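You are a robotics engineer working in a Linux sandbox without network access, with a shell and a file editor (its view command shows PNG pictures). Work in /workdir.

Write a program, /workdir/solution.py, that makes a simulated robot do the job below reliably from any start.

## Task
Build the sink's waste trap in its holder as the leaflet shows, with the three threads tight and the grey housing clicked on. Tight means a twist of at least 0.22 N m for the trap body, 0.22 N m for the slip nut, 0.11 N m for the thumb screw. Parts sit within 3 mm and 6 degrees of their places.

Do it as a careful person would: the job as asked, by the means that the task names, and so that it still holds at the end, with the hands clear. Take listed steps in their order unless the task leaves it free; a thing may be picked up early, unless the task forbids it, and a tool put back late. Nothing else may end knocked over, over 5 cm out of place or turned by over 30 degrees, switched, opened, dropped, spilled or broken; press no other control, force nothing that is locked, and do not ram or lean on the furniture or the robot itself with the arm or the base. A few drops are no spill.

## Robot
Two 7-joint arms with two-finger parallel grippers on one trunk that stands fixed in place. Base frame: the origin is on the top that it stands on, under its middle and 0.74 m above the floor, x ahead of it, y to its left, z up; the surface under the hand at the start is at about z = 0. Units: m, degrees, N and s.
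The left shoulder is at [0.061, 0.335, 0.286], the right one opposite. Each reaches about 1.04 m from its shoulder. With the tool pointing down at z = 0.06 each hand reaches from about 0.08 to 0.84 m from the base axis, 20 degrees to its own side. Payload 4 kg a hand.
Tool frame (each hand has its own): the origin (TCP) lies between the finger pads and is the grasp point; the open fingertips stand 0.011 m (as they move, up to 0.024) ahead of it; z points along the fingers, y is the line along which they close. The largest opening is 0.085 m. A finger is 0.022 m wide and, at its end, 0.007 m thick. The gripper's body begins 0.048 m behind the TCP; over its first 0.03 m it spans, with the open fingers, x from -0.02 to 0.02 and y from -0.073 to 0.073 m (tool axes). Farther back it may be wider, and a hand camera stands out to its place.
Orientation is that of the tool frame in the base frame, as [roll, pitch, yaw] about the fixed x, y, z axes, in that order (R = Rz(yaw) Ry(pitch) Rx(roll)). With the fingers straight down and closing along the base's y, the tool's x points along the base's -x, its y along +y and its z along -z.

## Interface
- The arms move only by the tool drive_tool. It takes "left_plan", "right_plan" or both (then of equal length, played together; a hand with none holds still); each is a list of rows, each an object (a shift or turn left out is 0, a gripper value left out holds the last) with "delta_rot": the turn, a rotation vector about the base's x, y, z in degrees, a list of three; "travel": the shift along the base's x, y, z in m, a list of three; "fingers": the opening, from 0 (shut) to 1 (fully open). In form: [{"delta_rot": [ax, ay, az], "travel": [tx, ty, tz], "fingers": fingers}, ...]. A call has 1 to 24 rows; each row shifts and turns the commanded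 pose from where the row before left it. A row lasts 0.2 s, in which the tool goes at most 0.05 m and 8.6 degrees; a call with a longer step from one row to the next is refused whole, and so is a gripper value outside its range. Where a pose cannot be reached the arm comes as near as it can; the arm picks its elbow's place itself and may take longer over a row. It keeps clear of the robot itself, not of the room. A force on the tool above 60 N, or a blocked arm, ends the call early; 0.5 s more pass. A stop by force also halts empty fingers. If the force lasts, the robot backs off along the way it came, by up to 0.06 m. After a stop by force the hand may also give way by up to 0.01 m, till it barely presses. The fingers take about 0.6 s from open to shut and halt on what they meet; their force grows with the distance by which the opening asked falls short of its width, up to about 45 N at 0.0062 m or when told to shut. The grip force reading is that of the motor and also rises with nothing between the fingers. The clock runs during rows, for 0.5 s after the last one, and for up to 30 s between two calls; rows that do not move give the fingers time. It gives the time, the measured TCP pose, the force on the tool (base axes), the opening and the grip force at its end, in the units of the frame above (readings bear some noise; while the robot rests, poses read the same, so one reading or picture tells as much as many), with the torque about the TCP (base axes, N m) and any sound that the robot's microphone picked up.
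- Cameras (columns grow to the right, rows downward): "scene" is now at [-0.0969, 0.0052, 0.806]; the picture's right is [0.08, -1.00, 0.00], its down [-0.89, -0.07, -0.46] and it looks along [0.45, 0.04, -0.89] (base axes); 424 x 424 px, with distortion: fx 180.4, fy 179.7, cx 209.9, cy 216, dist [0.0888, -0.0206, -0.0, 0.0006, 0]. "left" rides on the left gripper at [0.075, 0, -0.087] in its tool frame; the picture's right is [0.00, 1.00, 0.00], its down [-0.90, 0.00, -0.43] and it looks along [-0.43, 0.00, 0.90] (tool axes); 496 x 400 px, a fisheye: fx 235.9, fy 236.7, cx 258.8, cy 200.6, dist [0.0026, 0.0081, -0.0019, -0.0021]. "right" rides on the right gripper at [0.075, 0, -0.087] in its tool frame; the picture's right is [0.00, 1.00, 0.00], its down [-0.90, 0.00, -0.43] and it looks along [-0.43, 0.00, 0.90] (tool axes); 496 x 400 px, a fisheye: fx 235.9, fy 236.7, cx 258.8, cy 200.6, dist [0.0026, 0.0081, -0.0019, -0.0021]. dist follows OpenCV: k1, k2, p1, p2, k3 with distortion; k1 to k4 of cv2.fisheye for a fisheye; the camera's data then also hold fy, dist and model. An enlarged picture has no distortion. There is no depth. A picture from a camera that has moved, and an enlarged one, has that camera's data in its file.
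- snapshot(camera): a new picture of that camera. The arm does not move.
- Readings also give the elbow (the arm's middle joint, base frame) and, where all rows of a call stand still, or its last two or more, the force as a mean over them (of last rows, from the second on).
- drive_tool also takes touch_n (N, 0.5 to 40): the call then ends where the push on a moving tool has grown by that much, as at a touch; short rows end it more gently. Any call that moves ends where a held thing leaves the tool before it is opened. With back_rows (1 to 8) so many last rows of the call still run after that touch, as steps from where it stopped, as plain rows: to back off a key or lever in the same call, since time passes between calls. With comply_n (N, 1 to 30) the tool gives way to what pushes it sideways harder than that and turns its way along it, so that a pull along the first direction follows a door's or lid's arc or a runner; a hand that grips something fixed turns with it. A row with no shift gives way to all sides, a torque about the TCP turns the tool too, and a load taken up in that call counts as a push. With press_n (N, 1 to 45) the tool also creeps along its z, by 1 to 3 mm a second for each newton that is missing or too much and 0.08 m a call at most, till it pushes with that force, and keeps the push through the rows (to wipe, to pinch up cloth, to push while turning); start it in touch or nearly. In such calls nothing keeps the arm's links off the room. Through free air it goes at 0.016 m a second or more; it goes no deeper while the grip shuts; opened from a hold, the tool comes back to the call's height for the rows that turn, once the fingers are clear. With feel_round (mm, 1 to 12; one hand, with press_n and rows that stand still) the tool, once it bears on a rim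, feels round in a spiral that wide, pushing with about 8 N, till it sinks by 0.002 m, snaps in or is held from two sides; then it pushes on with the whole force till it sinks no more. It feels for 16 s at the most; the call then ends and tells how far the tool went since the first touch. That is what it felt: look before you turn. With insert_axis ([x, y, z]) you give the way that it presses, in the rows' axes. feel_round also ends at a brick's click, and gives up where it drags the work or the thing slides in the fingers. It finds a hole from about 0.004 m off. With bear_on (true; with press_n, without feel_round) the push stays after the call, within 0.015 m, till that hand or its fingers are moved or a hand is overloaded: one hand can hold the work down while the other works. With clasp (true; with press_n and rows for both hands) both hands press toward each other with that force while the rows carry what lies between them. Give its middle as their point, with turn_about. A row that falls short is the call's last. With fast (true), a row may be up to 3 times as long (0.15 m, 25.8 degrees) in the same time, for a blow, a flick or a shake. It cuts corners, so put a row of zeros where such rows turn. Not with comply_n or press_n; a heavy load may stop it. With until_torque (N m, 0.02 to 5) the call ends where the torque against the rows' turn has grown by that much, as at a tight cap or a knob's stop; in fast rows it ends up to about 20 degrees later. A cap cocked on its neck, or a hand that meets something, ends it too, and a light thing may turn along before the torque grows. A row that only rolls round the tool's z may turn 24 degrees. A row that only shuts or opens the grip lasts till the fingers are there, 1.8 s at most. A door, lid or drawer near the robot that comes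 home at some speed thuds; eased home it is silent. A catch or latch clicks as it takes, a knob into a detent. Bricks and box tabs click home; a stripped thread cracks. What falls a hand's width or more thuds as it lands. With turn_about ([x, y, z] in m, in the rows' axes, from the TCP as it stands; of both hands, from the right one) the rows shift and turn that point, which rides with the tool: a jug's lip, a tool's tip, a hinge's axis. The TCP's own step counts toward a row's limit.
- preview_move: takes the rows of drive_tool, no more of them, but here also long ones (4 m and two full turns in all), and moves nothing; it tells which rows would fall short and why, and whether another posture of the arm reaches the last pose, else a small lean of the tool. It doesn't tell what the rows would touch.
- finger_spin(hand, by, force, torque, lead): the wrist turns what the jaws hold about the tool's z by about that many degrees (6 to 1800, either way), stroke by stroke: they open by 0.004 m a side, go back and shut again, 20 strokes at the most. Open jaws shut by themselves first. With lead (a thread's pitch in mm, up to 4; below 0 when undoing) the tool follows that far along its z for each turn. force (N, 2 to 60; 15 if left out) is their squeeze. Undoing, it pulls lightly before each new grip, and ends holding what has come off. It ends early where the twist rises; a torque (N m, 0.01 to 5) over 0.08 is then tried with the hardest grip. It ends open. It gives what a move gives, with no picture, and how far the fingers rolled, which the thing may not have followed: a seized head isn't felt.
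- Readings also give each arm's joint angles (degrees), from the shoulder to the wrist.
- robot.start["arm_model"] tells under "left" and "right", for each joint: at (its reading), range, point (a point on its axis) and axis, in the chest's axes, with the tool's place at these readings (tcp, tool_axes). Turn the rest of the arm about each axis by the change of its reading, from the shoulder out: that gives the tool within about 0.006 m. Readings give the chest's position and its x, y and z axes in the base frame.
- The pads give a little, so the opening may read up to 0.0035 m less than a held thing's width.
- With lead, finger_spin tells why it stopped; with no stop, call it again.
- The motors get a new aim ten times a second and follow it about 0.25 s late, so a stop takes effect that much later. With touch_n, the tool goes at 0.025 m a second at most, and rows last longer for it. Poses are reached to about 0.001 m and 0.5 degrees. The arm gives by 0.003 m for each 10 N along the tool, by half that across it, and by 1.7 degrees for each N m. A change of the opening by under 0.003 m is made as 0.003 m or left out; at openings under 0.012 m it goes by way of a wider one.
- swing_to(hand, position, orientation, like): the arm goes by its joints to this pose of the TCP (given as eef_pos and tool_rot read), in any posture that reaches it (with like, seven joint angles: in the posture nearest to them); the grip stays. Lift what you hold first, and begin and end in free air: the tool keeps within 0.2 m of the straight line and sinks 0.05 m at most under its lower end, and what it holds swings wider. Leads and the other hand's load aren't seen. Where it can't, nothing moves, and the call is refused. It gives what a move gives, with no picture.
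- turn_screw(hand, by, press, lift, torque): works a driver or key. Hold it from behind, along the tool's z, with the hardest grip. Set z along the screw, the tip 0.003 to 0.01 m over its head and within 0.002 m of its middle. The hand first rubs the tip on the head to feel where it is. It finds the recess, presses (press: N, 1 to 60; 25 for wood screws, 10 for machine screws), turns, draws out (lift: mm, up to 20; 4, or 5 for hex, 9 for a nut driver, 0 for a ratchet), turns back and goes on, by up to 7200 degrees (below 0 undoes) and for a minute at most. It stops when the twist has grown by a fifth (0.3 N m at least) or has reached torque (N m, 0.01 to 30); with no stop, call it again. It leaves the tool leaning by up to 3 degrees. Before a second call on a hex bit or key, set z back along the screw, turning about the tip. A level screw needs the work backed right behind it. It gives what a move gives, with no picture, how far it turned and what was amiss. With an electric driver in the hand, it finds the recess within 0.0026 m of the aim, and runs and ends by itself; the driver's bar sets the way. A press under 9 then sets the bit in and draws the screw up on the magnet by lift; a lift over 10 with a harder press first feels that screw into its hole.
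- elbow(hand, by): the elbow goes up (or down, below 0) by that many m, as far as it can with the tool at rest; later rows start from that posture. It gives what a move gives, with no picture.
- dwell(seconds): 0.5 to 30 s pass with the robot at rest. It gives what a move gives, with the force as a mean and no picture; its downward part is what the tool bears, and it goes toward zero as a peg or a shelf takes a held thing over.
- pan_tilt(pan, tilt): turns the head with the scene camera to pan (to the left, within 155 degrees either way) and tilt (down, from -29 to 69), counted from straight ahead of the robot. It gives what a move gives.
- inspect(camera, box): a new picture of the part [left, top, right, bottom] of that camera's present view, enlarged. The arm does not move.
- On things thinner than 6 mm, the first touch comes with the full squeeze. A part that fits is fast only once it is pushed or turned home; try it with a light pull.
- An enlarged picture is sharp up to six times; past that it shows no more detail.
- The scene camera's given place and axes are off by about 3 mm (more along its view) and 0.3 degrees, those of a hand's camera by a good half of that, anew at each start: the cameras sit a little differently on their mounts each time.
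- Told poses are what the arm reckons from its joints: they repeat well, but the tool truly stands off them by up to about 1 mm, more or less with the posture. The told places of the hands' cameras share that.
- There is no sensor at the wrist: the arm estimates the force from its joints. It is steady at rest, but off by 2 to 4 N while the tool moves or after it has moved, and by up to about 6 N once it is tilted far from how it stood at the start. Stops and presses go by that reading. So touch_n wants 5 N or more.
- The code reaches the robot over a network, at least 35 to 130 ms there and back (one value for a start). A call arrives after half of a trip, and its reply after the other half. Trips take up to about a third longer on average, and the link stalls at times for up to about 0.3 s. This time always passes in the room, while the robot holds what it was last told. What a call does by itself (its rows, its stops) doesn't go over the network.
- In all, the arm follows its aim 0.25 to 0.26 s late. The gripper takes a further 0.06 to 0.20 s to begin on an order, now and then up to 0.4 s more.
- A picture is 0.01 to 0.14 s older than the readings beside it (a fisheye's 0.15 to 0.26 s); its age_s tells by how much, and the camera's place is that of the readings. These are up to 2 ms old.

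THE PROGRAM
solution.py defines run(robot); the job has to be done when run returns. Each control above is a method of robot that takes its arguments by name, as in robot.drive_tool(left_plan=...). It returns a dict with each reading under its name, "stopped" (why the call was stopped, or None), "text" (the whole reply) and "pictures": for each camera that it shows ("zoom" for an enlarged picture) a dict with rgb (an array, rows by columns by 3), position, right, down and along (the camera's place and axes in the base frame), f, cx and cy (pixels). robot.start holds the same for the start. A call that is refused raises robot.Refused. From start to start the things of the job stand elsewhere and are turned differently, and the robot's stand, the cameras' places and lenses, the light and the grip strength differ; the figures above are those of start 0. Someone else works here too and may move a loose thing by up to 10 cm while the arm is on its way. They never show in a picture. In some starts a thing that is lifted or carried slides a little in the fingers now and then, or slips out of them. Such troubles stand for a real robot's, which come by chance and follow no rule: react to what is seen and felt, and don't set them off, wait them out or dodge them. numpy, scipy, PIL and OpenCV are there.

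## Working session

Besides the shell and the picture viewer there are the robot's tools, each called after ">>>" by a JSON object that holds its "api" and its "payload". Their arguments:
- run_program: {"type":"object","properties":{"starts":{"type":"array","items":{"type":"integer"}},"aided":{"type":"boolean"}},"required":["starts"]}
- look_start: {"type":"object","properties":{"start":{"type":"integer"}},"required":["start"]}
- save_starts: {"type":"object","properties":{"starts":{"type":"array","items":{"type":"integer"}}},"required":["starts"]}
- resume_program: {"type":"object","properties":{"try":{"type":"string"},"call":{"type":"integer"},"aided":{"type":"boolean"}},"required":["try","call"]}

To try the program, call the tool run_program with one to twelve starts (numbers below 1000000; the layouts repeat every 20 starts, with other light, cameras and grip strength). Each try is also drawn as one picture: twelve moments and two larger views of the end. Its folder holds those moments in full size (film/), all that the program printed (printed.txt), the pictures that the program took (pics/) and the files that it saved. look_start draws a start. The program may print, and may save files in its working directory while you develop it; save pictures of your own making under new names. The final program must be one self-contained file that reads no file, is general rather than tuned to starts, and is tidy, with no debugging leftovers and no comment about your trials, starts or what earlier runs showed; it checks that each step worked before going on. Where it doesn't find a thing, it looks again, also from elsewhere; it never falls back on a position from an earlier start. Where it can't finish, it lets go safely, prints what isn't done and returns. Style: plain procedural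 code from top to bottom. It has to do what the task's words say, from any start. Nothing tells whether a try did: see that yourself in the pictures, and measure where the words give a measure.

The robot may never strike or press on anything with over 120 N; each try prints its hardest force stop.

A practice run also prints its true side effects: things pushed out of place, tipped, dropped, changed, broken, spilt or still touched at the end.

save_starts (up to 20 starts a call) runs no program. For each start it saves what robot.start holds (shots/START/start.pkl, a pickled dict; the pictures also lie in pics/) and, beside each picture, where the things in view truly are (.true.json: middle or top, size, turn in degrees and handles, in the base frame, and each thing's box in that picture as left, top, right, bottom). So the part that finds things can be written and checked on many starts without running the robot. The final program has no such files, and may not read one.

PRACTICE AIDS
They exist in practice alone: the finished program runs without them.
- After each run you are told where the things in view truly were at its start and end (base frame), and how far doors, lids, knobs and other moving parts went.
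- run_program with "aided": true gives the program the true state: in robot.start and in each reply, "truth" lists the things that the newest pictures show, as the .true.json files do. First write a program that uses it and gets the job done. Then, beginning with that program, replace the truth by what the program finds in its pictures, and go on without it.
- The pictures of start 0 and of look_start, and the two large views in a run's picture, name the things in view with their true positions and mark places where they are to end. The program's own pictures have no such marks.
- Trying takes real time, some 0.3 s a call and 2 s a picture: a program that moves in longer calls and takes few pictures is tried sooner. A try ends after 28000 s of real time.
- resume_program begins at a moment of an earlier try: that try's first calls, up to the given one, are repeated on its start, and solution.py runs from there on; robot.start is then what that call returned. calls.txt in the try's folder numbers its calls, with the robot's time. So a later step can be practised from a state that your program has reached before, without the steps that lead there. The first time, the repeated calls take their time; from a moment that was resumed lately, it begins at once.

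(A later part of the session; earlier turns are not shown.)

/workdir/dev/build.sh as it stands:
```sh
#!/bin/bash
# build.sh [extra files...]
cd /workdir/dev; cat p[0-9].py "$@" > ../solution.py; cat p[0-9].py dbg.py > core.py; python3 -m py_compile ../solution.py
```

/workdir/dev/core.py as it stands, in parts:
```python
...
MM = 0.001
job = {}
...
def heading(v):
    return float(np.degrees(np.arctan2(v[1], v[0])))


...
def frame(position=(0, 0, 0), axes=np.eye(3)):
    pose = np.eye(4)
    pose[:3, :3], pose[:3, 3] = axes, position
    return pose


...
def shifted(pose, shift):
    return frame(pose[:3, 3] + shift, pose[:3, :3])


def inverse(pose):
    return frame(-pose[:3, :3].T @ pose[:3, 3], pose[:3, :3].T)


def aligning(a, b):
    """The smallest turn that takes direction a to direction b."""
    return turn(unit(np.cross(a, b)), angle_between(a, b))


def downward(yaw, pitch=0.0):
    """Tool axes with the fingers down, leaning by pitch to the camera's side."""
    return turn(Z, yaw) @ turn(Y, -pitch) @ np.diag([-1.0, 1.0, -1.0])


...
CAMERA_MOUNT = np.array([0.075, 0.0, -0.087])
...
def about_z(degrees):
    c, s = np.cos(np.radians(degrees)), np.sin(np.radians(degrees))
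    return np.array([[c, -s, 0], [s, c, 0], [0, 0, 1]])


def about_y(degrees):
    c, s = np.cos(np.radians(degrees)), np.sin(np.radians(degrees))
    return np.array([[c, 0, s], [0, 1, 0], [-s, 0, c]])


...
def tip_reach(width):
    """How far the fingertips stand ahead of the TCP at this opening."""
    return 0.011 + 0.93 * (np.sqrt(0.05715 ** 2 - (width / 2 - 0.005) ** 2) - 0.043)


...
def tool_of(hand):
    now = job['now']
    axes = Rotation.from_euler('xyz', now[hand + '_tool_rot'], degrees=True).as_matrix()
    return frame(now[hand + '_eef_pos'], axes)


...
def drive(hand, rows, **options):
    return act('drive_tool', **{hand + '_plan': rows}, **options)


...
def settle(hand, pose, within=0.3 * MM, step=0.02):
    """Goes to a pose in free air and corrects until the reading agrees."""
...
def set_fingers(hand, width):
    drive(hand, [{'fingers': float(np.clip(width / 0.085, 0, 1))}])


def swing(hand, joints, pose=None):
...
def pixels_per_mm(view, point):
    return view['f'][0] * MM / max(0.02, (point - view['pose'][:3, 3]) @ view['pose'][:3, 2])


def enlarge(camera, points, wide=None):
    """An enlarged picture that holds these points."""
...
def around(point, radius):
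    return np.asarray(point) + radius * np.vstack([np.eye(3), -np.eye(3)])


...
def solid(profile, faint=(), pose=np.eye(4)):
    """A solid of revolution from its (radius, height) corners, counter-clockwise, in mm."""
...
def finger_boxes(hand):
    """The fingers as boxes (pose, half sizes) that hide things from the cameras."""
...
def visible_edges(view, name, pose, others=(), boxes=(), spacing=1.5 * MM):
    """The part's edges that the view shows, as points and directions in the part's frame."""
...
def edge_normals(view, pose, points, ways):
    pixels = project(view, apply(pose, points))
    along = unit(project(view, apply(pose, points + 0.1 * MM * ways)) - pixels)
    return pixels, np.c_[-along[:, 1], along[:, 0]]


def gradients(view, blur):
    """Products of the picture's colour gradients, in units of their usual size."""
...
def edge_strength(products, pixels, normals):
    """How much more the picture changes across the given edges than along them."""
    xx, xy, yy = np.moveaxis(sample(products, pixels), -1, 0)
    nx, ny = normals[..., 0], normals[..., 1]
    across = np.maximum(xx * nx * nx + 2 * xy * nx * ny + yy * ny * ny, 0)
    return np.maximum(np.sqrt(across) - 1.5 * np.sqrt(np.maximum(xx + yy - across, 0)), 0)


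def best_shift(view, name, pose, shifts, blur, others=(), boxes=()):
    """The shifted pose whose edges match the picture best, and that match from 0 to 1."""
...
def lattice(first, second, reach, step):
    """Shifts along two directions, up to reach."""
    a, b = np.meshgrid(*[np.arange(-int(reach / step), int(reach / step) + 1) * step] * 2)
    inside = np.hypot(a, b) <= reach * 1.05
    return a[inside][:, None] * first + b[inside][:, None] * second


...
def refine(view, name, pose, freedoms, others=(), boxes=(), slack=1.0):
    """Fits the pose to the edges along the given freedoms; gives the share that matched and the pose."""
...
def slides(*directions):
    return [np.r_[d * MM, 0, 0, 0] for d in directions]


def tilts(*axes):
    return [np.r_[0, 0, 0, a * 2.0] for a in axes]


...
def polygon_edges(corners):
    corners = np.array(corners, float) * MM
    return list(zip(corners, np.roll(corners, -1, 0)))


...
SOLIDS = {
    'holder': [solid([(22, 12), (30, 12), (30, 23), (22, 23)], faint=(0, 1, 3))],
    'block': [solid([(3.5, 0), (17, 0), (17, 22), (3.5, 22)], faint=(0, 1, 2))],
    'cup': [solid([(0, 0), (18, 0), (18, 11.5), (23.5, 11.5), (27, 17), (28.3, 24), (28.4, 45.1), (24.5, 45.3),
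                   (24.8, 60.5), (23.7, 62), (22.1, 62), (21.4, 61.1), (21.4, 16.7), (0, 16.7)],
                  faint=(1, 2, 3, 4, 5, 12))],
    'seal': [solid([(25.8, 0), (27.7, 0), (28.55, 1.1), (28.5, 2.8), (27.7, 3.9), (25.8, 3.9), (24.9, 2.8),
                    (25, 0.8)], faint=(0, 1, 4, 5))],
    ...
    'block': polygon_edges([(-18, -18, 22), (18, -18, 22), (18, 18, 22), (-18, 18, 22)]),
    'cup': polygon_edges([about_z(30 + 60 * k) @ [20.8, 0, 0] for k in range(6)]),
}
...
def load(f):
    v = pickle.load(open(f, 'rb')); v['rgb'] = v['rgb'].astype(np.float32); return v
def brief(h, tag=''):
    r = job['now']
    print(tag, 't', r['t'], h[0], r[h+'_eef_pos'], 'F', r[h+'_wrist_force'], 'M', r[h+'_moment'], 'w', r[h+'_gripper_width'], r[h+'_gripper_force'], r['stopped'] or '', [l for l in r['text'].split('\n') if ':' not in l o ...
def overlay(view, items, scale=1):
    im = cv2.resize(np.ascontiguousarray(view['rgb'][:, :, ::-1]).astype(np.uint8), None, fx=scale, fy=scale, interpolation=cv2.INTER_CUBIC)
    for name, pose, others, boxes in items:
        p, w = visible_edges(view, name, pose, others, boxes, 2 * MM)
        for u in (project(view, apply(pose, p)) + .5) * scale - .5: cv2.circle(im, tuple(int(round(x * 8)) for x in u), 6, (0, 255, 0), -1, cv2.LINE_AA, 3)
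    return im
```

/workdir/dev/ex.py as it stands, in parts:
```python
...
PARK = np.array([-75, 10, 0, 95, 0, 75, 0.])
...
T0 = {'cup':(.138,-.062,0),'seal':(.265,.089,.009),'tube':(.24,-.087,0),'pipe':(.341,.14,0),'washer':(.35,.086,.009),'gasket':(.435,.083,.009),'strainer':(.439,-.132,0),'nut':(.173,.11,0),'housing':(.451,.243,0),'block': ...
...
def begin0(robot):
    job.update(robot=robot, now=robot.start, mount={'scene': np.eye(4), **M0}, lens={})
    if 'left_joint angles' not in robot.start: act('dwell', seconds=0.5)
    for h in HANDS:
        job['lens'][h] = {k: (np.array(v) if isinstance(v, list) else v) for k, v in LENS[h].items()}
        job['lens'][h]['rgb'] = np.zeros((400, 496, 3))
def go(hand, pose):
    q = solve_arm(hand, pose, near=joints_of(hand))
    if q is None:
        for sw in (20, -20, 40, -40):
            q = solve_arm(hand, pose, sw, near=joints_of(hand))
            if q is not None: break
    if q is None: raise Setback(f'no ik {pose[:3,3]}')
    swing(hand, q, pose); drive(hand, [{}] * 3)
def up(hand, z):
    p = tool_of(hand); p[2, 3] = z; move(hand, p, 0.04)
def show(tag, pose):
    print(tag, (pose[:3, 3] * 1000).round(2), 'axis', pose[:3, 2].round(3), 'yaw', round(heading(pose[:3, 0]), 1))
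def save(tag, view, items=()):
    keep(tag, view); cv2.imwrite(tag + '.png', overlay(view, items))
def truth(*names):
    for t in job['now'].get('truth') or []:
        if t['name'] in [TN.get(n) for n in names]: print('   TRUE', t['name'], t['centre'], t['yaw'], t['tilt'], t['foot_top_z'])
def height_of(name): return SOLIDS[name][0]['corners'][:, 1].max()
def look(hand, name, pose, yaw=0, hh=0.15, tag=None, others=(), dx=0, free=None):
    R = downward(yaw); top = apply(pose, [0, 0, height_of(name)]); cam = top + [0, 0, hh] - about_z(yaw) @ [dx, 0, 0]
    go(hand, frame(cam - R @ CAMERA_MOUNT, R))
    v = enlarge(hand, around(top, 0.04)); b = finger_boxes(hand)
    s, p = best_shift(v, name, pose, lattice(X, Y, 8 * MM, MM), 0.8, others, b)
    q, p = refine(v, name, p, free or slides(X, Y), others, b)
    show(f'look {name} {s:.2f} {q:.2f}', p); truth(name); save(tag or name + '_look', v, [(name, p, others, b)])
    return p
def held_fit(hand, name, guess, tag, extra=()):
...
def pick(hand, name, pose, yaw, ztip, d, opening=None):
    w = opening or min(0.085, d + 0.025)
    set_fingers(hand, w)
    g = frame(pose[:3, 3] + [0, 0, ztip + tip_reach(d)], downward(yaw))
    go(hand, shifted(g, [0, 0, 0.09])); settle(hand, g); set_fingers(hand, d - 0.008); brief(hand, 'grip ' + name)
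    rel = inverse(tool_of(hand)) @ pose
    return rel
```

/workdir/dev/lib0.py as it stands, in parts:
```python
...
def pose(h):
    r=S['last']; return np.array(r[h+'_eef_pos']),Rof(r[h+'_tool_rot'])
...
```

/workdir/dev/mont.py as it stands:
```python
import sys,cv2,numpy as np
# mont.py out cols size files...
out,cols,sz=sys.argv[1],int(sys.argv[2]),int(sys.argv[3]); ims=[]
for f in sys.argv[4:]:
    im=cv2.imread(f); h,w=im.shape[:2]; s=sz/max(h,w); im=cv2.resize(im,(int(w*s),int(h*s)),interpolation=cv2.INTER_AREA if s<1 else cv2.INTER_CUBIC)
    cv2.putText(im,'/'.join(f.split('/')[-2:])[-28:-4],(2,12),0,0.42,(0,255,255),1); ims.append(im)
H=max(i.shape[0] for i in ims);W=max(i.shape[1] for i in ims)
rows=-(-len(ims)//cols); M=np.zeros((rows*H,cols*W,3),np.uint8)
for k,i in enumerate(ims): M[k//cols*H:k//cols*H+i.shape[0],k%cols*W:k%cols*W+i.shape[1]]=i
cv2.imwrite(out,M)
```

>>> {"api": "run_program", "payload": {"starts": [0], "aided": true}}

```text
start 0: the program ran to its end; ended at 69 s after 24 calls; force stops 0; side effects: trap cup is still touched; picture: runs/012_start0/film.png
truly, at the start (base frame, m): trap cup middle [0.138, -0.062, 0.031], turned -163.0 degrees; cup seal middle [0.265, 0.089, 0.011], turned -92.0 degrees; dip tube middle [0.24, -0.087, 0.03], turned 105.0 degrees; inlet pipe middle [0.341, 0.14, 0.048], turned -9.0 degrees; pipe washer middle [0.35, 0.086, 0.012], turned -92.0 degrees; waste gasket middle [0.435, 0.083, 0.011], turned -92.0 degrees; waste strainer middle [0.439, -0.132, 0.006], turned 93.0 degrees; trap body middle [0.347, -0.256, 0.025], turned -86.0 degrees; slip nut middle [0.173, 0.11, 0.012], turned 148.0 degrees; waste housing middle [0.451, 0.243, 0.023], turned -177.0 degrees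; thumb screw middle [0.226, 0.011, 0.01], turned -39.0 degrees; trap leaflet middle [0.614, 0.012, 0.133], turned -88.0 degrees; seal rest middle [0.35, 0.086, 0.005], turned -92.0 degrees; soap grate middle [0.378, -0.355, 0.007], turned -86.0 degrees; short flask middle [0.438, -0.435, 0.04], turned -90.0 degrees; screw block middle [0.288, 0.265, 0.011], turned -90.0 degrees
truly, at the end (base frame, m): trap cup middle [0.138, -0.063, 0.103], turned -163.0 degrees; cup seal middle [0.265, 0.089, 0.011], turned -92.0 degrees; dip tube middle [0.24, -0.087, 0.03], turned 105.0 degrees; inlet pipe middle [0.341, 0.14, 0.048], turned -9.0 degrees; pipe washer middle [0.35, 0.086, 0.012], turned -92.0 degrees; waste gasket middle [0.435, 0.083, 0.011], turned -92.0 degrees; waste strainer middle [0.439, -0.132, 0.006], turned 93.0 degrees; trap body middle [0.347, -0.256, 0.025], turned -86.0 degrees; slip nut middle [0.173, 0.11, 0.012], turned 148.0 degrees; waste housing middle [0.451, 0.243, 0.023], turned -177.0 degrees; thumb screw middle [0.226, 0.011, 0.01], turned -39.0 degrees; seal rest middle [0.35, 0.086, 0.005], turned -92.0 degrees; bamboo tray middle [0.308, 0.75, 0.018], turned -90.0 degrees; black pump head middle [0.265, -0.36, 0.009], turned -90.0 degrees; screw block middle [0.288, 0.265, 0.011], turned -90.0 degrees; soap grate middle [0.378, -0.355, 0.007], turned -86.0 degrees
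look holder 0.70 0.86 [349.1  -49.31   0.  ] axis [0. 0. 1.] yaw 0.1
look cup 0.72 0.82 [138.37 -61.37   0.  ] axis [0. 0. 1.] yaw 0.0
   TRUE trap cup [0.138, -0.062, 0.031] -163.0 0 [0.0, 0.062]
[ 0.1804 -0.0767  0.0957]
[ 0.1967 -0.0826  0.0904]
grip cup t 68.3 r [0.1385, -0.0613, 0.048] F [-0.6, -2.2, 1.2] M [0.15, -0.15, 0.1] w 0.057 44.2  []
held cup 0.66 in tool [ 0.92 -0.56 49.18] axis [-0.008  0.004 -1.   ] yaw -89.9
   world [138.5  -62.62  71.32] axis [0.001 0.008 1.   ] yaw -0.1
   TRUE trap cup [0.138, -0.063, 0.103] -163.0 0 [0.072, 0.134]
```

```bash
cd /workdir/runs/012_start0 && cat calls.txt | tail -8 && python3 ../../dev/mont.py /tmp/m.png 3 496 holder_look.png cup_look.png hex0.png hex1.png cup_held.png
```

```text
17 60.6 s swing_to
18 61.8 s drive_tool
19 63.9 s drive_tool
20 65.3 s drive_tool
21 66.7 s drive_tool
22 68.3 s drive_tool
23 69.3 s drive_tool
24 69.4 s inspect
```

View /tmp/m.png

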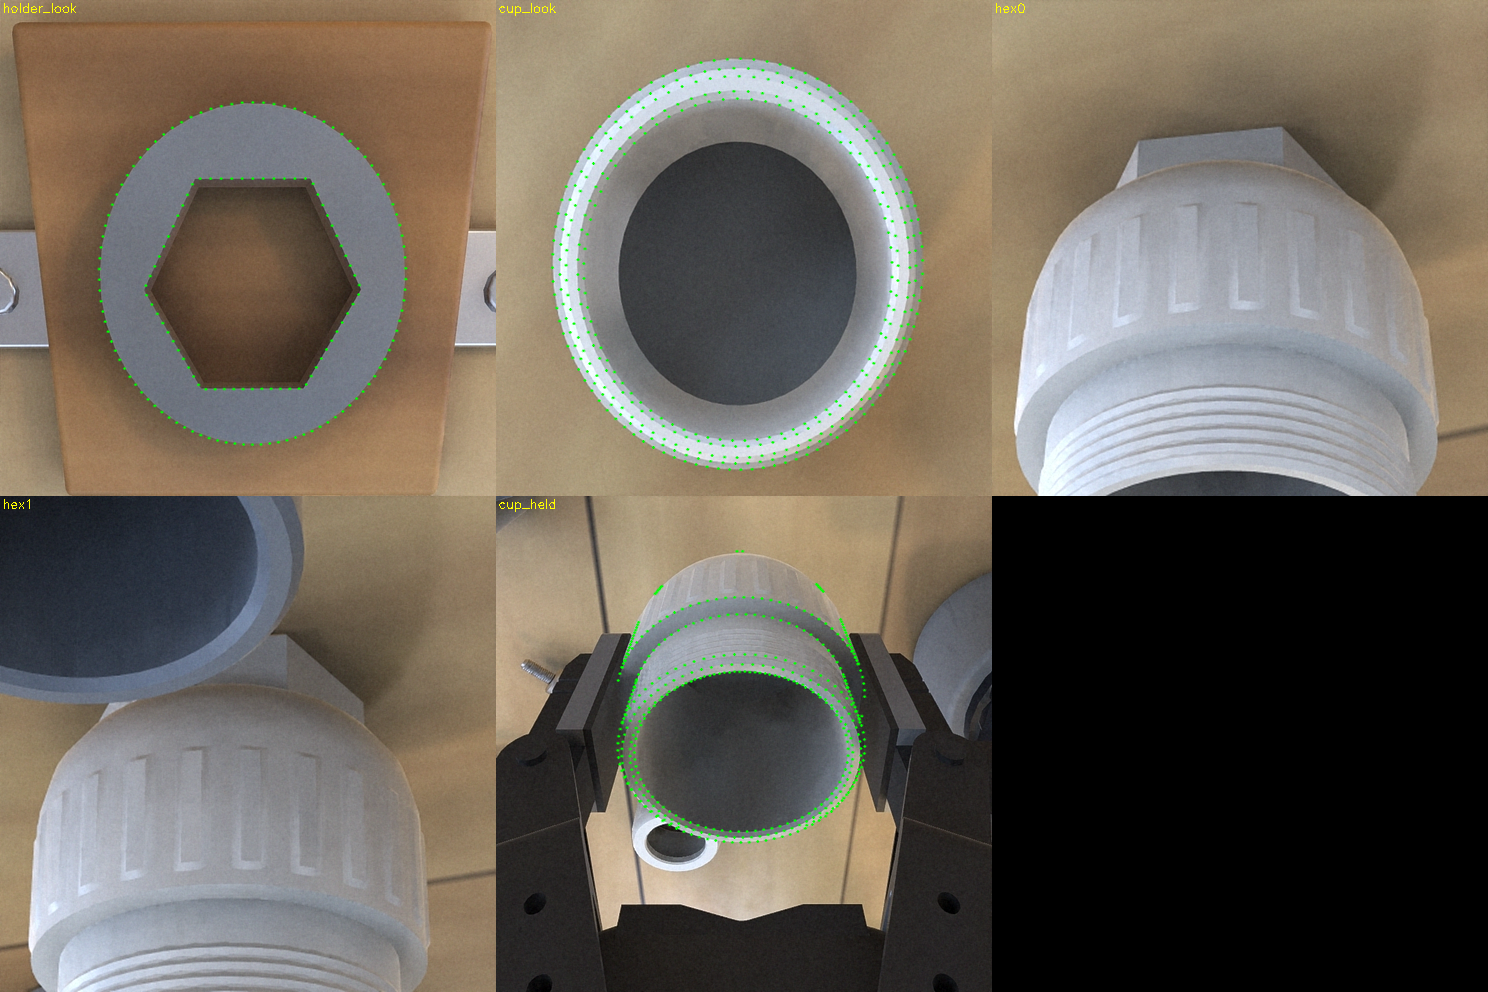

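```bash
cd /workdir/dev && python3 - <<'E'
from core import *
v=load('/workdir/runs/012_start0/hex0.pkl')
p=frame([.13837,-.06137,0])
q,p=refine(v,'cup',p,slides(X,Y)); print(q,p[:3,3])
res=[]
for a in range(0,60,2):
    pp=p@frame(axes=about_z(a))
    pts,w=visible_edges(v,'cup',pp,spacing=MM); k=(pts[:,2]<1e-4); pts,w=pts[k],w[k]
    px,n=edge_normals(v,pp,pts,w); s=edge_strength(gradients(v,0.3*pixels_per_mm(v,p[:3,3])),px,n)
    res.append((a,round(float((s/(s+5)).mean()),2),len(pts)))
print(res)
a=max(res,key=lambda r:r[1])[0]
q,pp=refine(v,'cup',p@frame(axes=about_z(a)),slides(X,Y)+tilts(Z),slack=.5); print(q,heading(pp[:3,0]),pp[:3,3])
cv2.imwrite('/tmp/m.png',overlay(v,[('cup',pp,(),())],2))
E
```

```text
0.5481209222586884 [ 0.1401 -0.0615  0.    ]
[(0, 0.2, 53), (2, 0.17, 53), (4, 0.15, 53), (6, 0.13, 52), (8, 0.1, 53), (10, 0.1, 52), (12, 0.11, 53), (14, 0.1, 53), (16, 0.11, 53), (18, 0.11, 53), (20, 0.11, 53), (22, 0.12, 53), (24, 0.14, 53), (26, 0.17, 54), (28, 0.17, 53), (30, 0.2, 54), (32, 0.22, 53), (34, 0.25, 54), (36, 0.28, 52), (38, 0.34, 51), (40, 0.34, 51), (42, 0.34, 51), (44, 0.37, 52), (46, 0.37, 53), (48, 0.37, 54), (50, 0.31, 54), (52, 0.33, 53), (54, 0.29, 54), (56, 0.29, 53), (58, 0.24, 54)]
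0.5685097395958744 44.54027410018209 [ 0.1401 -0.0615  0.    ]
```

View /tmp/m.png

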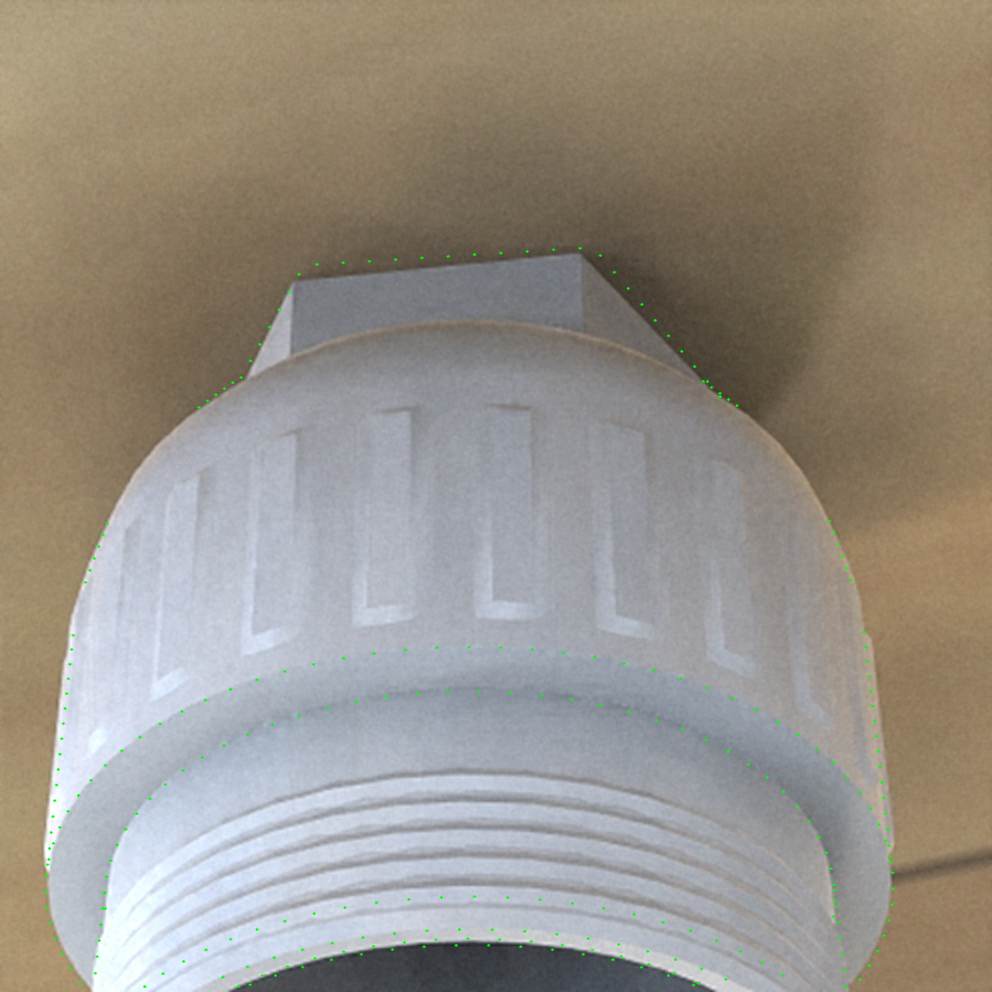

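```bash
cd /workdir/dev && python3 - <<'E'
t=open('p3.py').read()
t=t.replace("    'cup': polygon_edges(","    'foot': polygon_edges(").replace("    'seal': [solid(","    'foot': [],\n    'seal': [solid(")
open('p3.py','w').write(t)
E
cat >> ex.py <<'E'
def hover(hand, rel, target, gap, yaw=None):
    """tool pose that puts the held part at target + gap"""
    return shifted(target, [0, 0, gap]) @ inverse(rel)
def trace(hand, dz, n, **kw):
    for i in range(n):
        drive(hand, [{'travel': [0, 0, dz]}, {}, {}], **kw); brief(hand, f'  tr{i}')
        if job['now']['stopped']: break
def ring_pick(hand, name, pose, yaw, ztip, side=1):
    c = SOLIDS[name][0]['corners']; r = (c[:, 0].min() + c[:, 0].max()) / 2
    R = downward(yaw); set_fingers(hand, 0.016)
    g = frame(pose[:3, 3] * [1, 1, 0] + side * r * R[:, 1] + [0, 0, ztip + tip_reach(0.004)], R)
    go(hand, shifted(g, [0, 0, 0.11])); settle(hand, g); brief(hand, 'at ring'); set_fingers(hand, 0); brief(hand, 'grip ' + name)
    return inverse(tool_of(hand)) @ pose
E
cat > e9.py <<'E'
def run(robot):
    begin0(robot); h = 'right'
    H = frame([.3491, -.0493, 0])
    rel = frame([0.0009, -0.0002, 0.0485], inverse(tool_of(h))[:3, :3] @ about_z(47))
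    rel[:3, :3] = aligning(rel[:3, 2], -Z) @ rel[:3, :3]
    up(h, 0.2)
    seat = frame([.3491, -.0493, .023], about_z(-60))
    go(h, hover(h, rel, seat, 0.1)); settle(h, hover(h, rel, seat, 0.025))
    rel, _ = held_fit(h, 'cup', rel, 'cup_hover')
    settle(h, hover(h, rel, seat, 0.003)); brief(h, 'hover')
    trace(h, -0.002, 9, touch_n=8)
    set_fingers(h, 0.08); up(h, 0.2)
    c = look(h, 'cup', frame([.3491, -.0493, .012]), free=slides(X, Y, Z), tag='cup_in')
    swing(h, PARK); h = 'left'
    c = look(h, 'cup', frame([.3491, -.0493, .012]), free=slides(X, Y, Z), tag='cup_in_l')
    s = look(h, 'seal', frame(T0['seal']))
    rel = ring_pick(h, 'seal', s, 0, 0.008)
    up(h, 0.16)
    rel, _ = held_fit(h, 'seal', rel, 'seal_held')
E
./build.sh dbg.py ex.py e9.py; python3 - <<'E'
from core import *
v=load('/workdir/runs/012_start0/hex0.pkl')
p=frame([.13837,-.06137,0])
res=[best_shift(v,'foot',p@frame(axes=about_z(a)),lattice(X,Y,3*MM,.5*MM),0.3,[('cup',p)]) for a in range(0,60,4)]
print([round(r[0],2) for r in res]); s,pp=max(res,key=lambda r:r[0])
q,pp=refine(v,'foot',pp,slides(X,Y)+tilts(Z),[('cup',p)],slack=.5); print(q,heading(pp[:3,0]),pp[:3,3])
E
```

```text
[0.27, 0.22, 0.19, 0.16, 0.16, 0.17, 0.18, 0.21, 0.28, 0.32, 0.44, 0.63, 0.74, 0.62, 0.36]
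0.8503936471823759 47.681564883211614 [ 0.1392 -0.0612  0.    ]
```

>>> {"api": "resume_program", "payload": {"try": "012_start0", "call": 23, "aided": true}}

```text
start 0: the program ran to its end; ended at 153 s after 46 calls; force stops 0; side effects: trap seal is still touched; picture: runs/013_start0/film.png
truly, at the start (base frame, m): trap cup middle [0.138, -0.062, 0.031], turned -163.0 degrees; cup seal middle [0.265, 0.089, 0.011], turned -92.0 degrees; dip tube middle [0.24, -0.087, 0.03], turned 105.0 degrees; inlet pipe middle [0.341, 0.14, 0.048], turned -9.0 degrees; pipe washer middle [0.35, 0.086, 0.012], turned -92.0 degrees; waste gasket middle [0.435, 0.083, 0.011], turned -92.0 degrees; waste strainer middle [0.439, -0.132, 0.006], turned 93.0 degrees; trap body middle [0.347, -0.256, 0.025], turned -86.0 degrees; slip nut middle [0.173, 0.11, 0.012], turned 148.0 degrees; waste housing middle [0.451, 0.243, 0.023], turned -177.0 degrees; thumb screw middle [0.226, 0.011, 0.01], turned -39.0 degrees; trap leaflet middle [0.614, 0.012, 0.133], turned -88.0 degrees; seal rest middle [0.35, 0.086, 0.005], turned -92.0 degrees; soap grate middle [0.378, -0.355, 0.007], turned -86.0 degrees; short flask middle [0.438, -0.435, 0.04], turned -90.0 degrees; screw block middle [0.288, 0.265, 0.011], turned -90.0 degrees
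truly, at the end (base frame, m): trap cup middle [0.349, -0.05, 0.043], turned 90.0 degrees; cup seal middle [0.265, 0.089, 0.14], turned -91.0 degrees; dip tube middle [0.24, -0.087, 0.03], turned 105.0 degrees; inlet pipe middle [0.322, 0.191, 0.016], turned 21.0 degrees; pipe washer middle [0.35, 0.085, 0.012], turned -92.0 degrees; waste gasket middle [0.435, 0.083, 0.011], turned -92.0 degrees; waste strainer middle [0.439, -0.132, 0.006], turned 93.0 degrees; trap body middle [0.347, -0.256, 0.025], turned -86.0 degrees; slip nut middle [0.173, 0.11, 0.012], turned 148.0 degrees; waste housing middle [0.451, 0.243, 0.023], turned -177.0 degrees; thumb screw middle [0.226, 0.011, 0.01], turned -39.0 degrees; seal rest middle [0.35, 0.085, 0.005], turned -92.0 degrees; screw block middle [0.288, 0.265, 0.011], turned -90.0 degrees; stone stand middle [0.323, -0.632, 0.011], turned -90.0 degrees; trap leaflet middle [0.614, 0.012, 0.133], turned -88.0 degrees; black collar middle [0.258, -0.435, 0.013], turned -90.0 degrees
held cup 0.72 in tool [-0.11 -0.29 48.34] axis [-0.002  0.002 -1.   ] yaw -137.0
   world [350.01 -49.9   47.96] axis [ 0.005 -0.003  1.   ] yaw -60.2
   TRUE trap cup [0.35, -0.051, 0.079] 90.0 0 [0.048, 0.11]
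hover t 101.0 r [0.3482, -0.0487, 0.0751] F [0.4, -0.6, -0.9] M [0.0, 0.1, 0.01] w 0.057 44.1  []
  tr0 t 102.2 r [0.3482, -0.0488, 0.0726] F [-0.1, -0.9, -0.1] M [0.1, -0.07, 0.16] w 0.057 44.2  []
  tr1 t 103.4 r [0.3483, -0.0488, 0.0709] F [-0.3, -0.5, 0.2] M [-0.04, -0.19, 0.21] w 0.057 43.9  []
  tr2 t 104.5 r [0.3485, -0.0494, 0.0694] F [-1.0, -0.7, 0.1] M [0.19, -0.1, 0.3] w 0.057 44.5  []
  tr3 t 105.7 r [0.348, -0.049, 0.067] F [-0.7, 0.0, -0.1] M [0.28, 0.03, 0.24] w 0.057 44.0  []
  tr4 t 106.9 r [0.348, -0.0491, 0.0649] F [-0.6, 0.4, -0.6] M [0.07, -0.11, 0.39] w 0.057 44.3  []
  tr5 t 108.0 r [0.3487, -0.0487, 0.0628] F [-2.3, 0.4, 0.3] M [0.08, -0.06, 0.22] w 0.057 44.2  []
  tr6 t 109.2 r [0.3485, -0.0487, 0.0606] F [0.1, -0.3, 0.0] M [0.08, 0.06, 0.16] w 0.057 43.9  []
  tr7 t 110.4 r [0.3485, -0.0487, 0.0605] F [0.0, -0.9, 3.0] M [0.08, 0.06, 0.15] w 0.057 44.0  []
  tr8 t 111.6 r [0.3487, -0.0487, 0.0604] F [-1.0, -1.2, 7.6] M [0.02, 0.14, 0.24] w 0.057 44.0  []
look cup 0.66 0.78 [349.44 -49.33  11.7 ] axis [0. 0. 1.] yaw 0.0
   TRUE trap cup [0.349, -0.05, 0.043] 90.0 0 [0.012, 0.074]
look cup 0.70 0.82 [349.35 -50.57  12.72] axis [0. 0. 1.] yaw 0.0
   TRUE trap cup [0.349, -0.05, 0.043] 90.0 0 [0.012, 0.074]
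look seal 0.80 0.84 [265.52  88.16   9.  ] axis [0. 0. 1.] yaw 0.0
   TRUE cup seal [0.265, 0.089, 0.011] -92.0 0 [0.009, 0.013]
at ring t 150.1 l [0.2654, 0.1148, 0.032] F [-1.2, -1.6, -2.1] M [0.27, 0.0, -0.18] w 0.0159 0.2  []
grip seal t 151.1 l [0.2654, 0.1148, 0.032] F [-1.2, -1.5, -2.0] M [0.26, 0.0, -0.18] w 0.0052 42.6  []
held seal 0.78 in tool [ -0.59 -26.41  22.27] axis [ 0.002  0.03  -1.   ] yaw 179.7
   world [265.7   88.61 138.22] axis [-0.002  0.034  0.999] yaw 0.1
   TRUE cup seal [0.265, 0.089, 0.14] -91.0 2 [0.137, 0.143]
```

```bash
cd /workdir && tail -25 runs/013_start0/calls.txt
```

```text
45 110.4 s drive_tool
46 111.6 s drive_tool
47 113.2 s drive_tool
48 114.5 s drive_tool
49 116.5 s swing_to
50 117.7 s drive_tool
51 117.8 s inspect
52 125.8 s swing_to
53 133.2 s swing_to
54 134.4 s drive_tool
55 134.4 s inspect
56 136.9 s swing_to
57 138.1 s drive_tool
58 138.1 s inspect
59 139.6 s drive_tool
60 141.1 s swing_to
61 142.2 s drive_tool
62 144.6 s drive_tool
63 146.0 s drive_tool
64 147.3 s drive_tool
65 148.7 s drive_tool
66 150.1 s drive_tool
67 151.1 s drive_tool
68 152.4 s drive_tool
69 152.5 s inspect
```

```bash
cd /workdir/dev && cat > e10.py <<'E'
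def run(robot):
    begin0(robot); h = 'left'
    C = frame([.34935, -.05057, .0127])
    up(h, 0.2)
    s = look(h, 'seal', frame(T0['seal']), hh=0.22)
    rel = ring_pick(h, 'seal', s, 0, 0.0085, side=-1)
    up(h, 0.16)
    seat = shifted(C, [0, 0, .062])
    tool = tool_of(h); off = (tool @ rel)[:3, 3] - tool[:3, 3]
    go(h, frame(seat[:3, 3] - off + [0, 0, 0.07], downward(0))); settle(h, frame(seat[:3, 3] - off + [0, 0, 0.02], downward(0)))
    rel, (c2,) = held_fit(h, 'seal', rel, 'seal_hover', [('cup', C)])
    now = tool_of(h) @ rel; seat = frame(seat[:3, 3], aligning(now[:3, 2], Z) @ now[:3, :3])
    settle(h, hover(h, rel, seat, 0.004)); brief(h, 'hover')
    held_fit(h, 'seal', rel, 'seal_hover2', [('cup', C)])
    trace(h, -0.001, 3, touch_n=6)
    held_fit(h, 'seal', rel, 'seal_hover3', [('cup', C)])
    set_fingers(h, 0.016); brief(h, 'open')
    save('seal_open', enlarge(h, around(seat[:3, 3], 0.04))); truth('seal')
    up(h, 0.16)
    look(h, 'seal', shifted(C, [0, 0, .0455]), others=[('cup', C)], free=slides(X, Y, Z), tag='seal_on', dx=0.06)
E
./build.sh dbg.py ex.py e10.py
```

```text
(no output)
```

>>> {"api": "resume_program", "payload": {"try": "013_start0", "call": 55, "aided": true}}

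```text
start 0: the program ran to its end; ended at 180 s after 38 calls; force stops 0; side effects: none; picture: runs/014_start0/film.png
truly, at the start (base frame, m): trap cup middle [0.138, -0.062, 0.031], turned -163.0 degrees; cup seal middle [0.265, 0.089, 0.011], turned -92.0 degrees; dip tube middle [0.24, -0.087, 0.03], turned 105.0 degrees; inlet pipe middle [0.341, 0.14, 0.048], turned -9.0 degrees; pipe washer middle [0.35, 0.086, 0.012], turned -92.0 degrees; waste gasket middle [0.435, 0.083, 0.011], turned -92.0 degrees; waste strainer middle [0.439, -0.132, 0.006], turned 93.0 degrees; trap body middle [0.347, -0.256, 0.025], turned -86.0 degrees; slip nut middle [0.173, 0.11, 0.012], turned 148.0 degrees; waste housing middle [0.451, 0.243, 0.023], turned -177.0 degrees; thumb screw middle [0.226, 0.011, 0.01], turned -39.0 degrees; trap leaflet middle [0.614, 0.012, 0.133], turned -88.0 degrees; seal rest middle [0.35, 0.086, 0.005], turned -92.0 degrees; soap grate middle [0.378, -0.355, 0.007], turned -86.0 degrees; short flask middle [0.438, -0.435, 0.04], turned -90.0 degrees; screw block middle [0.288, 0.265, 0.011], turned -90.0 degrees
truly, at the end (base frame, m): trap cup middle [0.349, -0.05, 0.043], turned 90.0 degrees; cup seal middle [0.348, -0.049, 0.059], turned -93.0 degrees; dip tube middle [0.24, -0.087, 0.03], turned 105.0 degrees; inlet pipe middle [0.341, 0.14, 0.048], turned -9.0 degrees; pipe washer middle [0.35, 0.086, 0.012], turned -92.0 degrees; waste gasket middle [0.435, 0.083, 0.011], turned -92.0 degrees; waste strainer middle [0.439, -0.132, 0.006], turned 93.0 degrees; trap body middle [0.347, -0.256, 0.025], turned -86.0 degrees; slip nut middle [0.173, 0.11, 0.012], turned 148.0 degrees; waste housing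 middle [0.451, 0.243, 0.023], turned -177.0 degrees; thumb screw middle [0.226, 0.011, 0.01], turned -39.0 degrees; seal rest middle [0.35, 0.086, 0.005], turned -92.0 degrees; trap leaflet middle [0.614, 0.012, 0.133], turned -88.0 degrees; soap grate middle [0.378, -0.355, 0.007], turned -86.0 degrees; black pump head middle [0.265, -0.36, 0.009], turned -90.0 degrees; screw block middle [0.288, 0.265, 0.011], turned -90.0 degrees
look seal 0.81 0.89 [265.79  88.09   9.  ] axis [0. 0. 1.] yaw 0.0
   TRUE cup seal [0.265, 0.089, 0.011] -92.0 0 [0.009, 0.013]
at ring t 151.1 l [0.2658, 0.0616, 0.0325] F [-0.6, 0.0, -1.3] M [0.0, 0.03, -0.07] w 0.0155 0.1  []
grip seal t 152.2 l [0.2659, 0.0606, 0.0328] F [0.6, 0.1, -1.0] M [-0.06, 0.14, -0.06] w 0.0056 42.9  []
held seal 0.82 in tool [ 0.36 24.34 22.03] axis [-0.013 -0.033 -0.999] yaw -180.0
   world [349.43 -53.14  96.09] axis [ 0.011 -0.029  1.   ] yaw 0.1
   TRUE cup seal [0.349, -0.052, 0.097] -93.0 2 [0.094, 0.1]
   target cup 0.70 [348.79 -50.8   12.7 ] axis [0. 0. 1.] yaw 0.0
hover t 171.4 l [0.3493, -0.0734, 0.1011] F [-1.4, -0.4, -1.7] M [0.09, -0.28, -0.06] w 0.0056 42.2  []
held seal 0.82 in tool [ 0.66 24.7  22.29] axis [-0.012 -0.032 -0.999] yaw -180.0
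   world [348.92 -49.45  77.99] axis [0.    0.001 1.   ] yaw -0.0
   TRUE cup seal [0.349, -0.049, 0.079] -93.0 0 [0.077, 0.081]
   target cup 0.72 [348.52 -50.51  12.7 ] axis [0. 0. 1.] yaw 0.0
  tr0 t 172.8 l [0.3491, -0.0733, 0.1] F [-1.0, 0.2, -1.0] M [-0.01, -0.14, -0.03] w 0.0056 42.9  []
  tr1 t 174.0 l [0.349, -0.0736, 0.099] F [-1.1, -2.1, -0.8] M [0.27, -0.19, 0.01] w 0.0056 42.8  []
  tr2 t 175.1 l [0.3491, -0.0737, 0.0985] F [-0.8, -1.7, 0.1] M [0.2, -0.14, 0.07] w 0.0056 42.6  []
held seal 0.80 in tool [ 0.17 24.68 22.26] axis [-0.01  -0.031 -0.999] yaw -180.0
   world [349.21 -49.78  75.43] axis [-0.002  0.002  1.   ] yaw -0.0
   TRUE cup seal [0.349, -0.049, 0.077] -93.0 0 [0.074, 0.079]
   target cup 0.78 [348.77 -50.63  12.7 ] axis [0. 0. 1.] yaw 0.0
open t 176.3 l [0.349, -0.0735, 0.0983] F [-1.2, -1.0, -0.2] M [0.16, -0.25, 0.05] w 0.0159 0.1  []
   TRUE cup seal [0.348, -0.049, 0.059] -93.0 0 [0.057, 0.061]
look seal 0.72 0.85 [348.54 -49.58  57.81] axis [0. 0. 1.] yaw 0.0
   TRUE cup seal [0.348, -0.049, 0.059] -93.0 0 [0.057, 0.061]
```

```bash
cd /workdir/runs/014_start0 && tail -3 calls.txt && python3 ../../dev/mont.py /tmp/m.png 3 496 seal_look.png seal_hover.png seal_hover3.png seal_open.png seal_on.png
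```

```text
91 178.5 s swing_to
92 179.7 s drive_tool
93 179.7 s inspect
```

View /tmp/m.png

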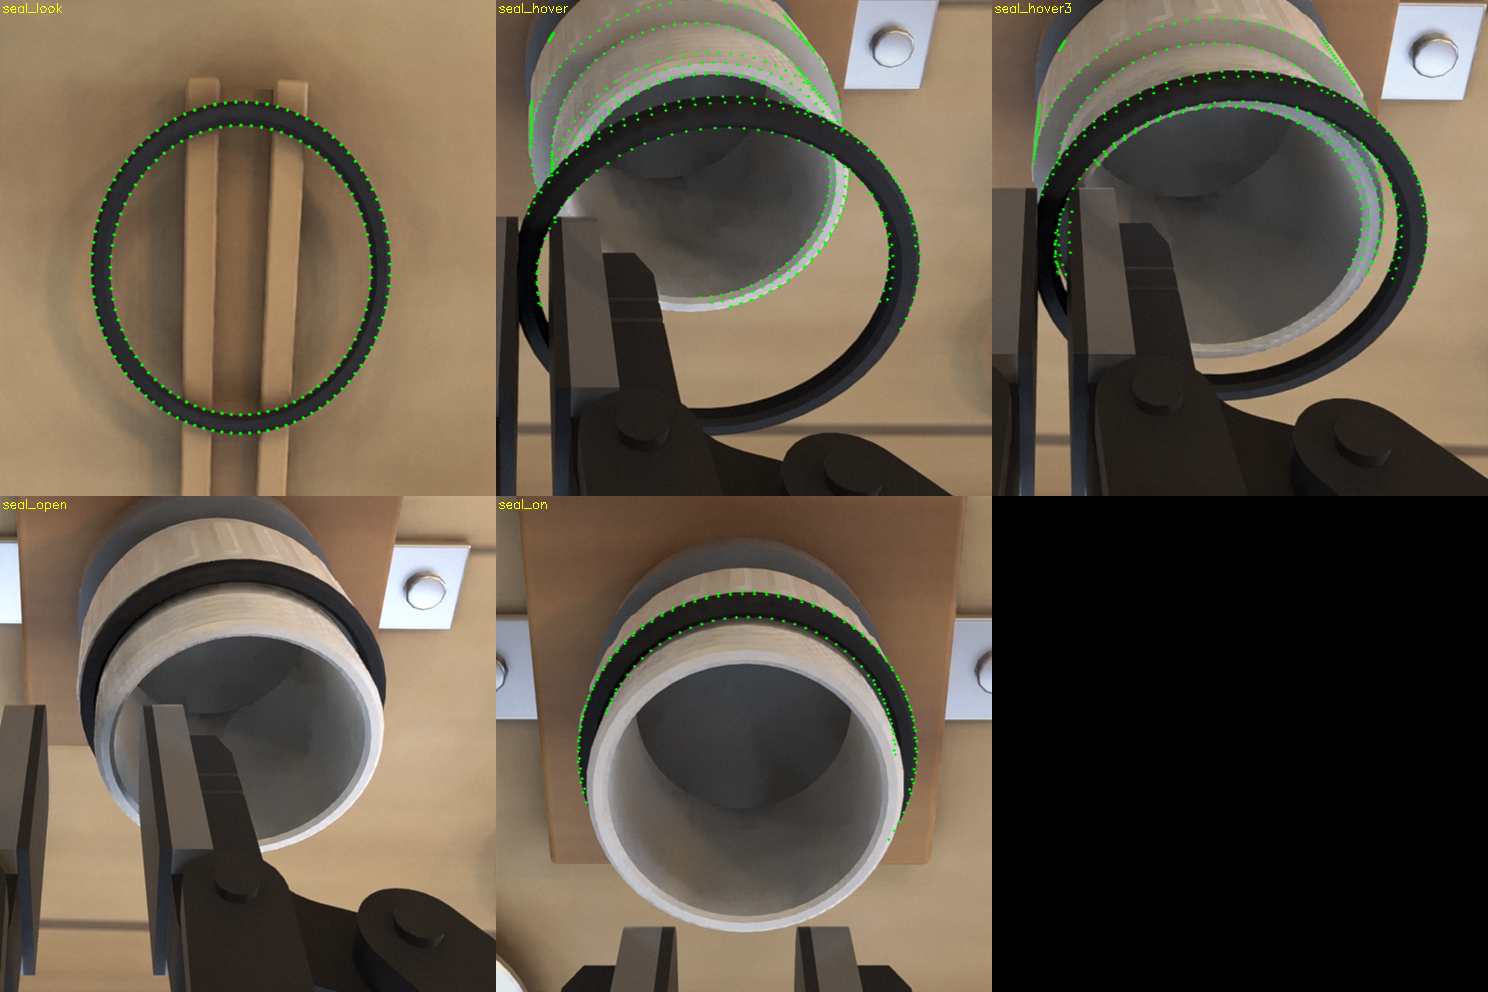

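```bash
cd /workdir/dev && cat >> ex.py <<'E'
def lying(name, at, head, roll, z):
    R = about_z(head) @ about_y(90) @ about_z(roll)
    return frame(np.array([at[0], at[1], z]) - R[:, 2] * height_of(name) / 2, R)
def find_lying(hand, name, at, z, rolls, yaw=0, hh=0.2, rad=0.06):
    R = downward(yaw); top = np.array([at[0], at[1], z]); cam = top + [0, 0, hh]
    go(hand, frame(cam - R @ CAMERA_MOUNT, R))
    v = enlarge(hand, around(top, rad)); b = finger_boxes(hand)
    res = [best_shift(v, name, lying(name, at, a, r, z), lattice(X, Y, 24 * MM if name == 'body' else 8 * MM, 2 * MM), 1.2, (), b) for a in range(0, 360, 10) for r in rolls]
    res.sort(key=lambda r: -r[0]); print([round(r[0], 2) for r in res[:6]]); p = res[0][1]
    free = slides(X, Y) + tilts(Z) + (tilts(p[:3, 2]) if name == 'body' else [])
    q, p = refine(v, name, p, free, (), b, 2.5); q, p = refine(v, name, p, free, (), b, 1)
    show(f'lying {name} {q:.2f}', p); print(p[:3, 0]); save(name + '_lying', v, [(name, p, (), b)]); truth(name)
    return p
def place(hand, name, rel, seat, top_gap, yaw, below, steps, tag=None, **kw):
    """seat: position of the part's origin where it first meets the target"""
    rel = rel.copy()
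    R = downward(yaw); off = R @ rel[:3, 3]
    go(hand, frame(seat - off + [0, 0, 0.06], R)); settle(hand, frame(seat - off + [0, 0, 0.015], R))
    rel, ex = held_fit(hand, name, rel, (tag or name) + '_hover', below)
    now = tool_of(hand) @ rel
    s = frame(seat, aligning(now[:3, 2], Z) @ now[:3, :3])
    settle(hand, hover(hand, rel, s, top_gap)); brief(hand, 'hover')
    for dz, n in steps: trace(hand, dz, n, **kw)
    return rel
E
cat > e11.py <<'E'
def run(robot):
    begin0(robot); h = 'right'
    up('left', 0.25); swing('left', PARK)
    C = frame([.34944, -.04933, .0117])
    set_fingers(h, 0.06)
    t = look(h, 'tube', frame(T0['tube']), hh=0.2)
    up(h, 0.2)
    rel = pick(h, 'tube', t, 0, 0.046, 0.032)
    up(h, 0.2)
    place(h, 'tube', rel, C[:3, 3] + [0, 0, .062], 0.002, 0, [('cup', C)], [(-0.008, 4), (-0.002, 6)], touch_n=6)
    set_fingers(h, 0.05); up(h, 0.2)
    look(h, 'tube', shifted(C, [0, 0, .0245]), others=[('cup', C)], free=slides(X, Y, Z), tag='tube_in', dx=0.0)
    up(h, 0.25)
    b = find_lying(h, 'body', (.347, -.256), 0.0284, (80, -80))
    pickle.dump(b, open('body_pose.pkl', 'wb')); print(b.tolist())
E
./build.sh dbg.py ex.py e11.py
```

```text
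(no output)
```

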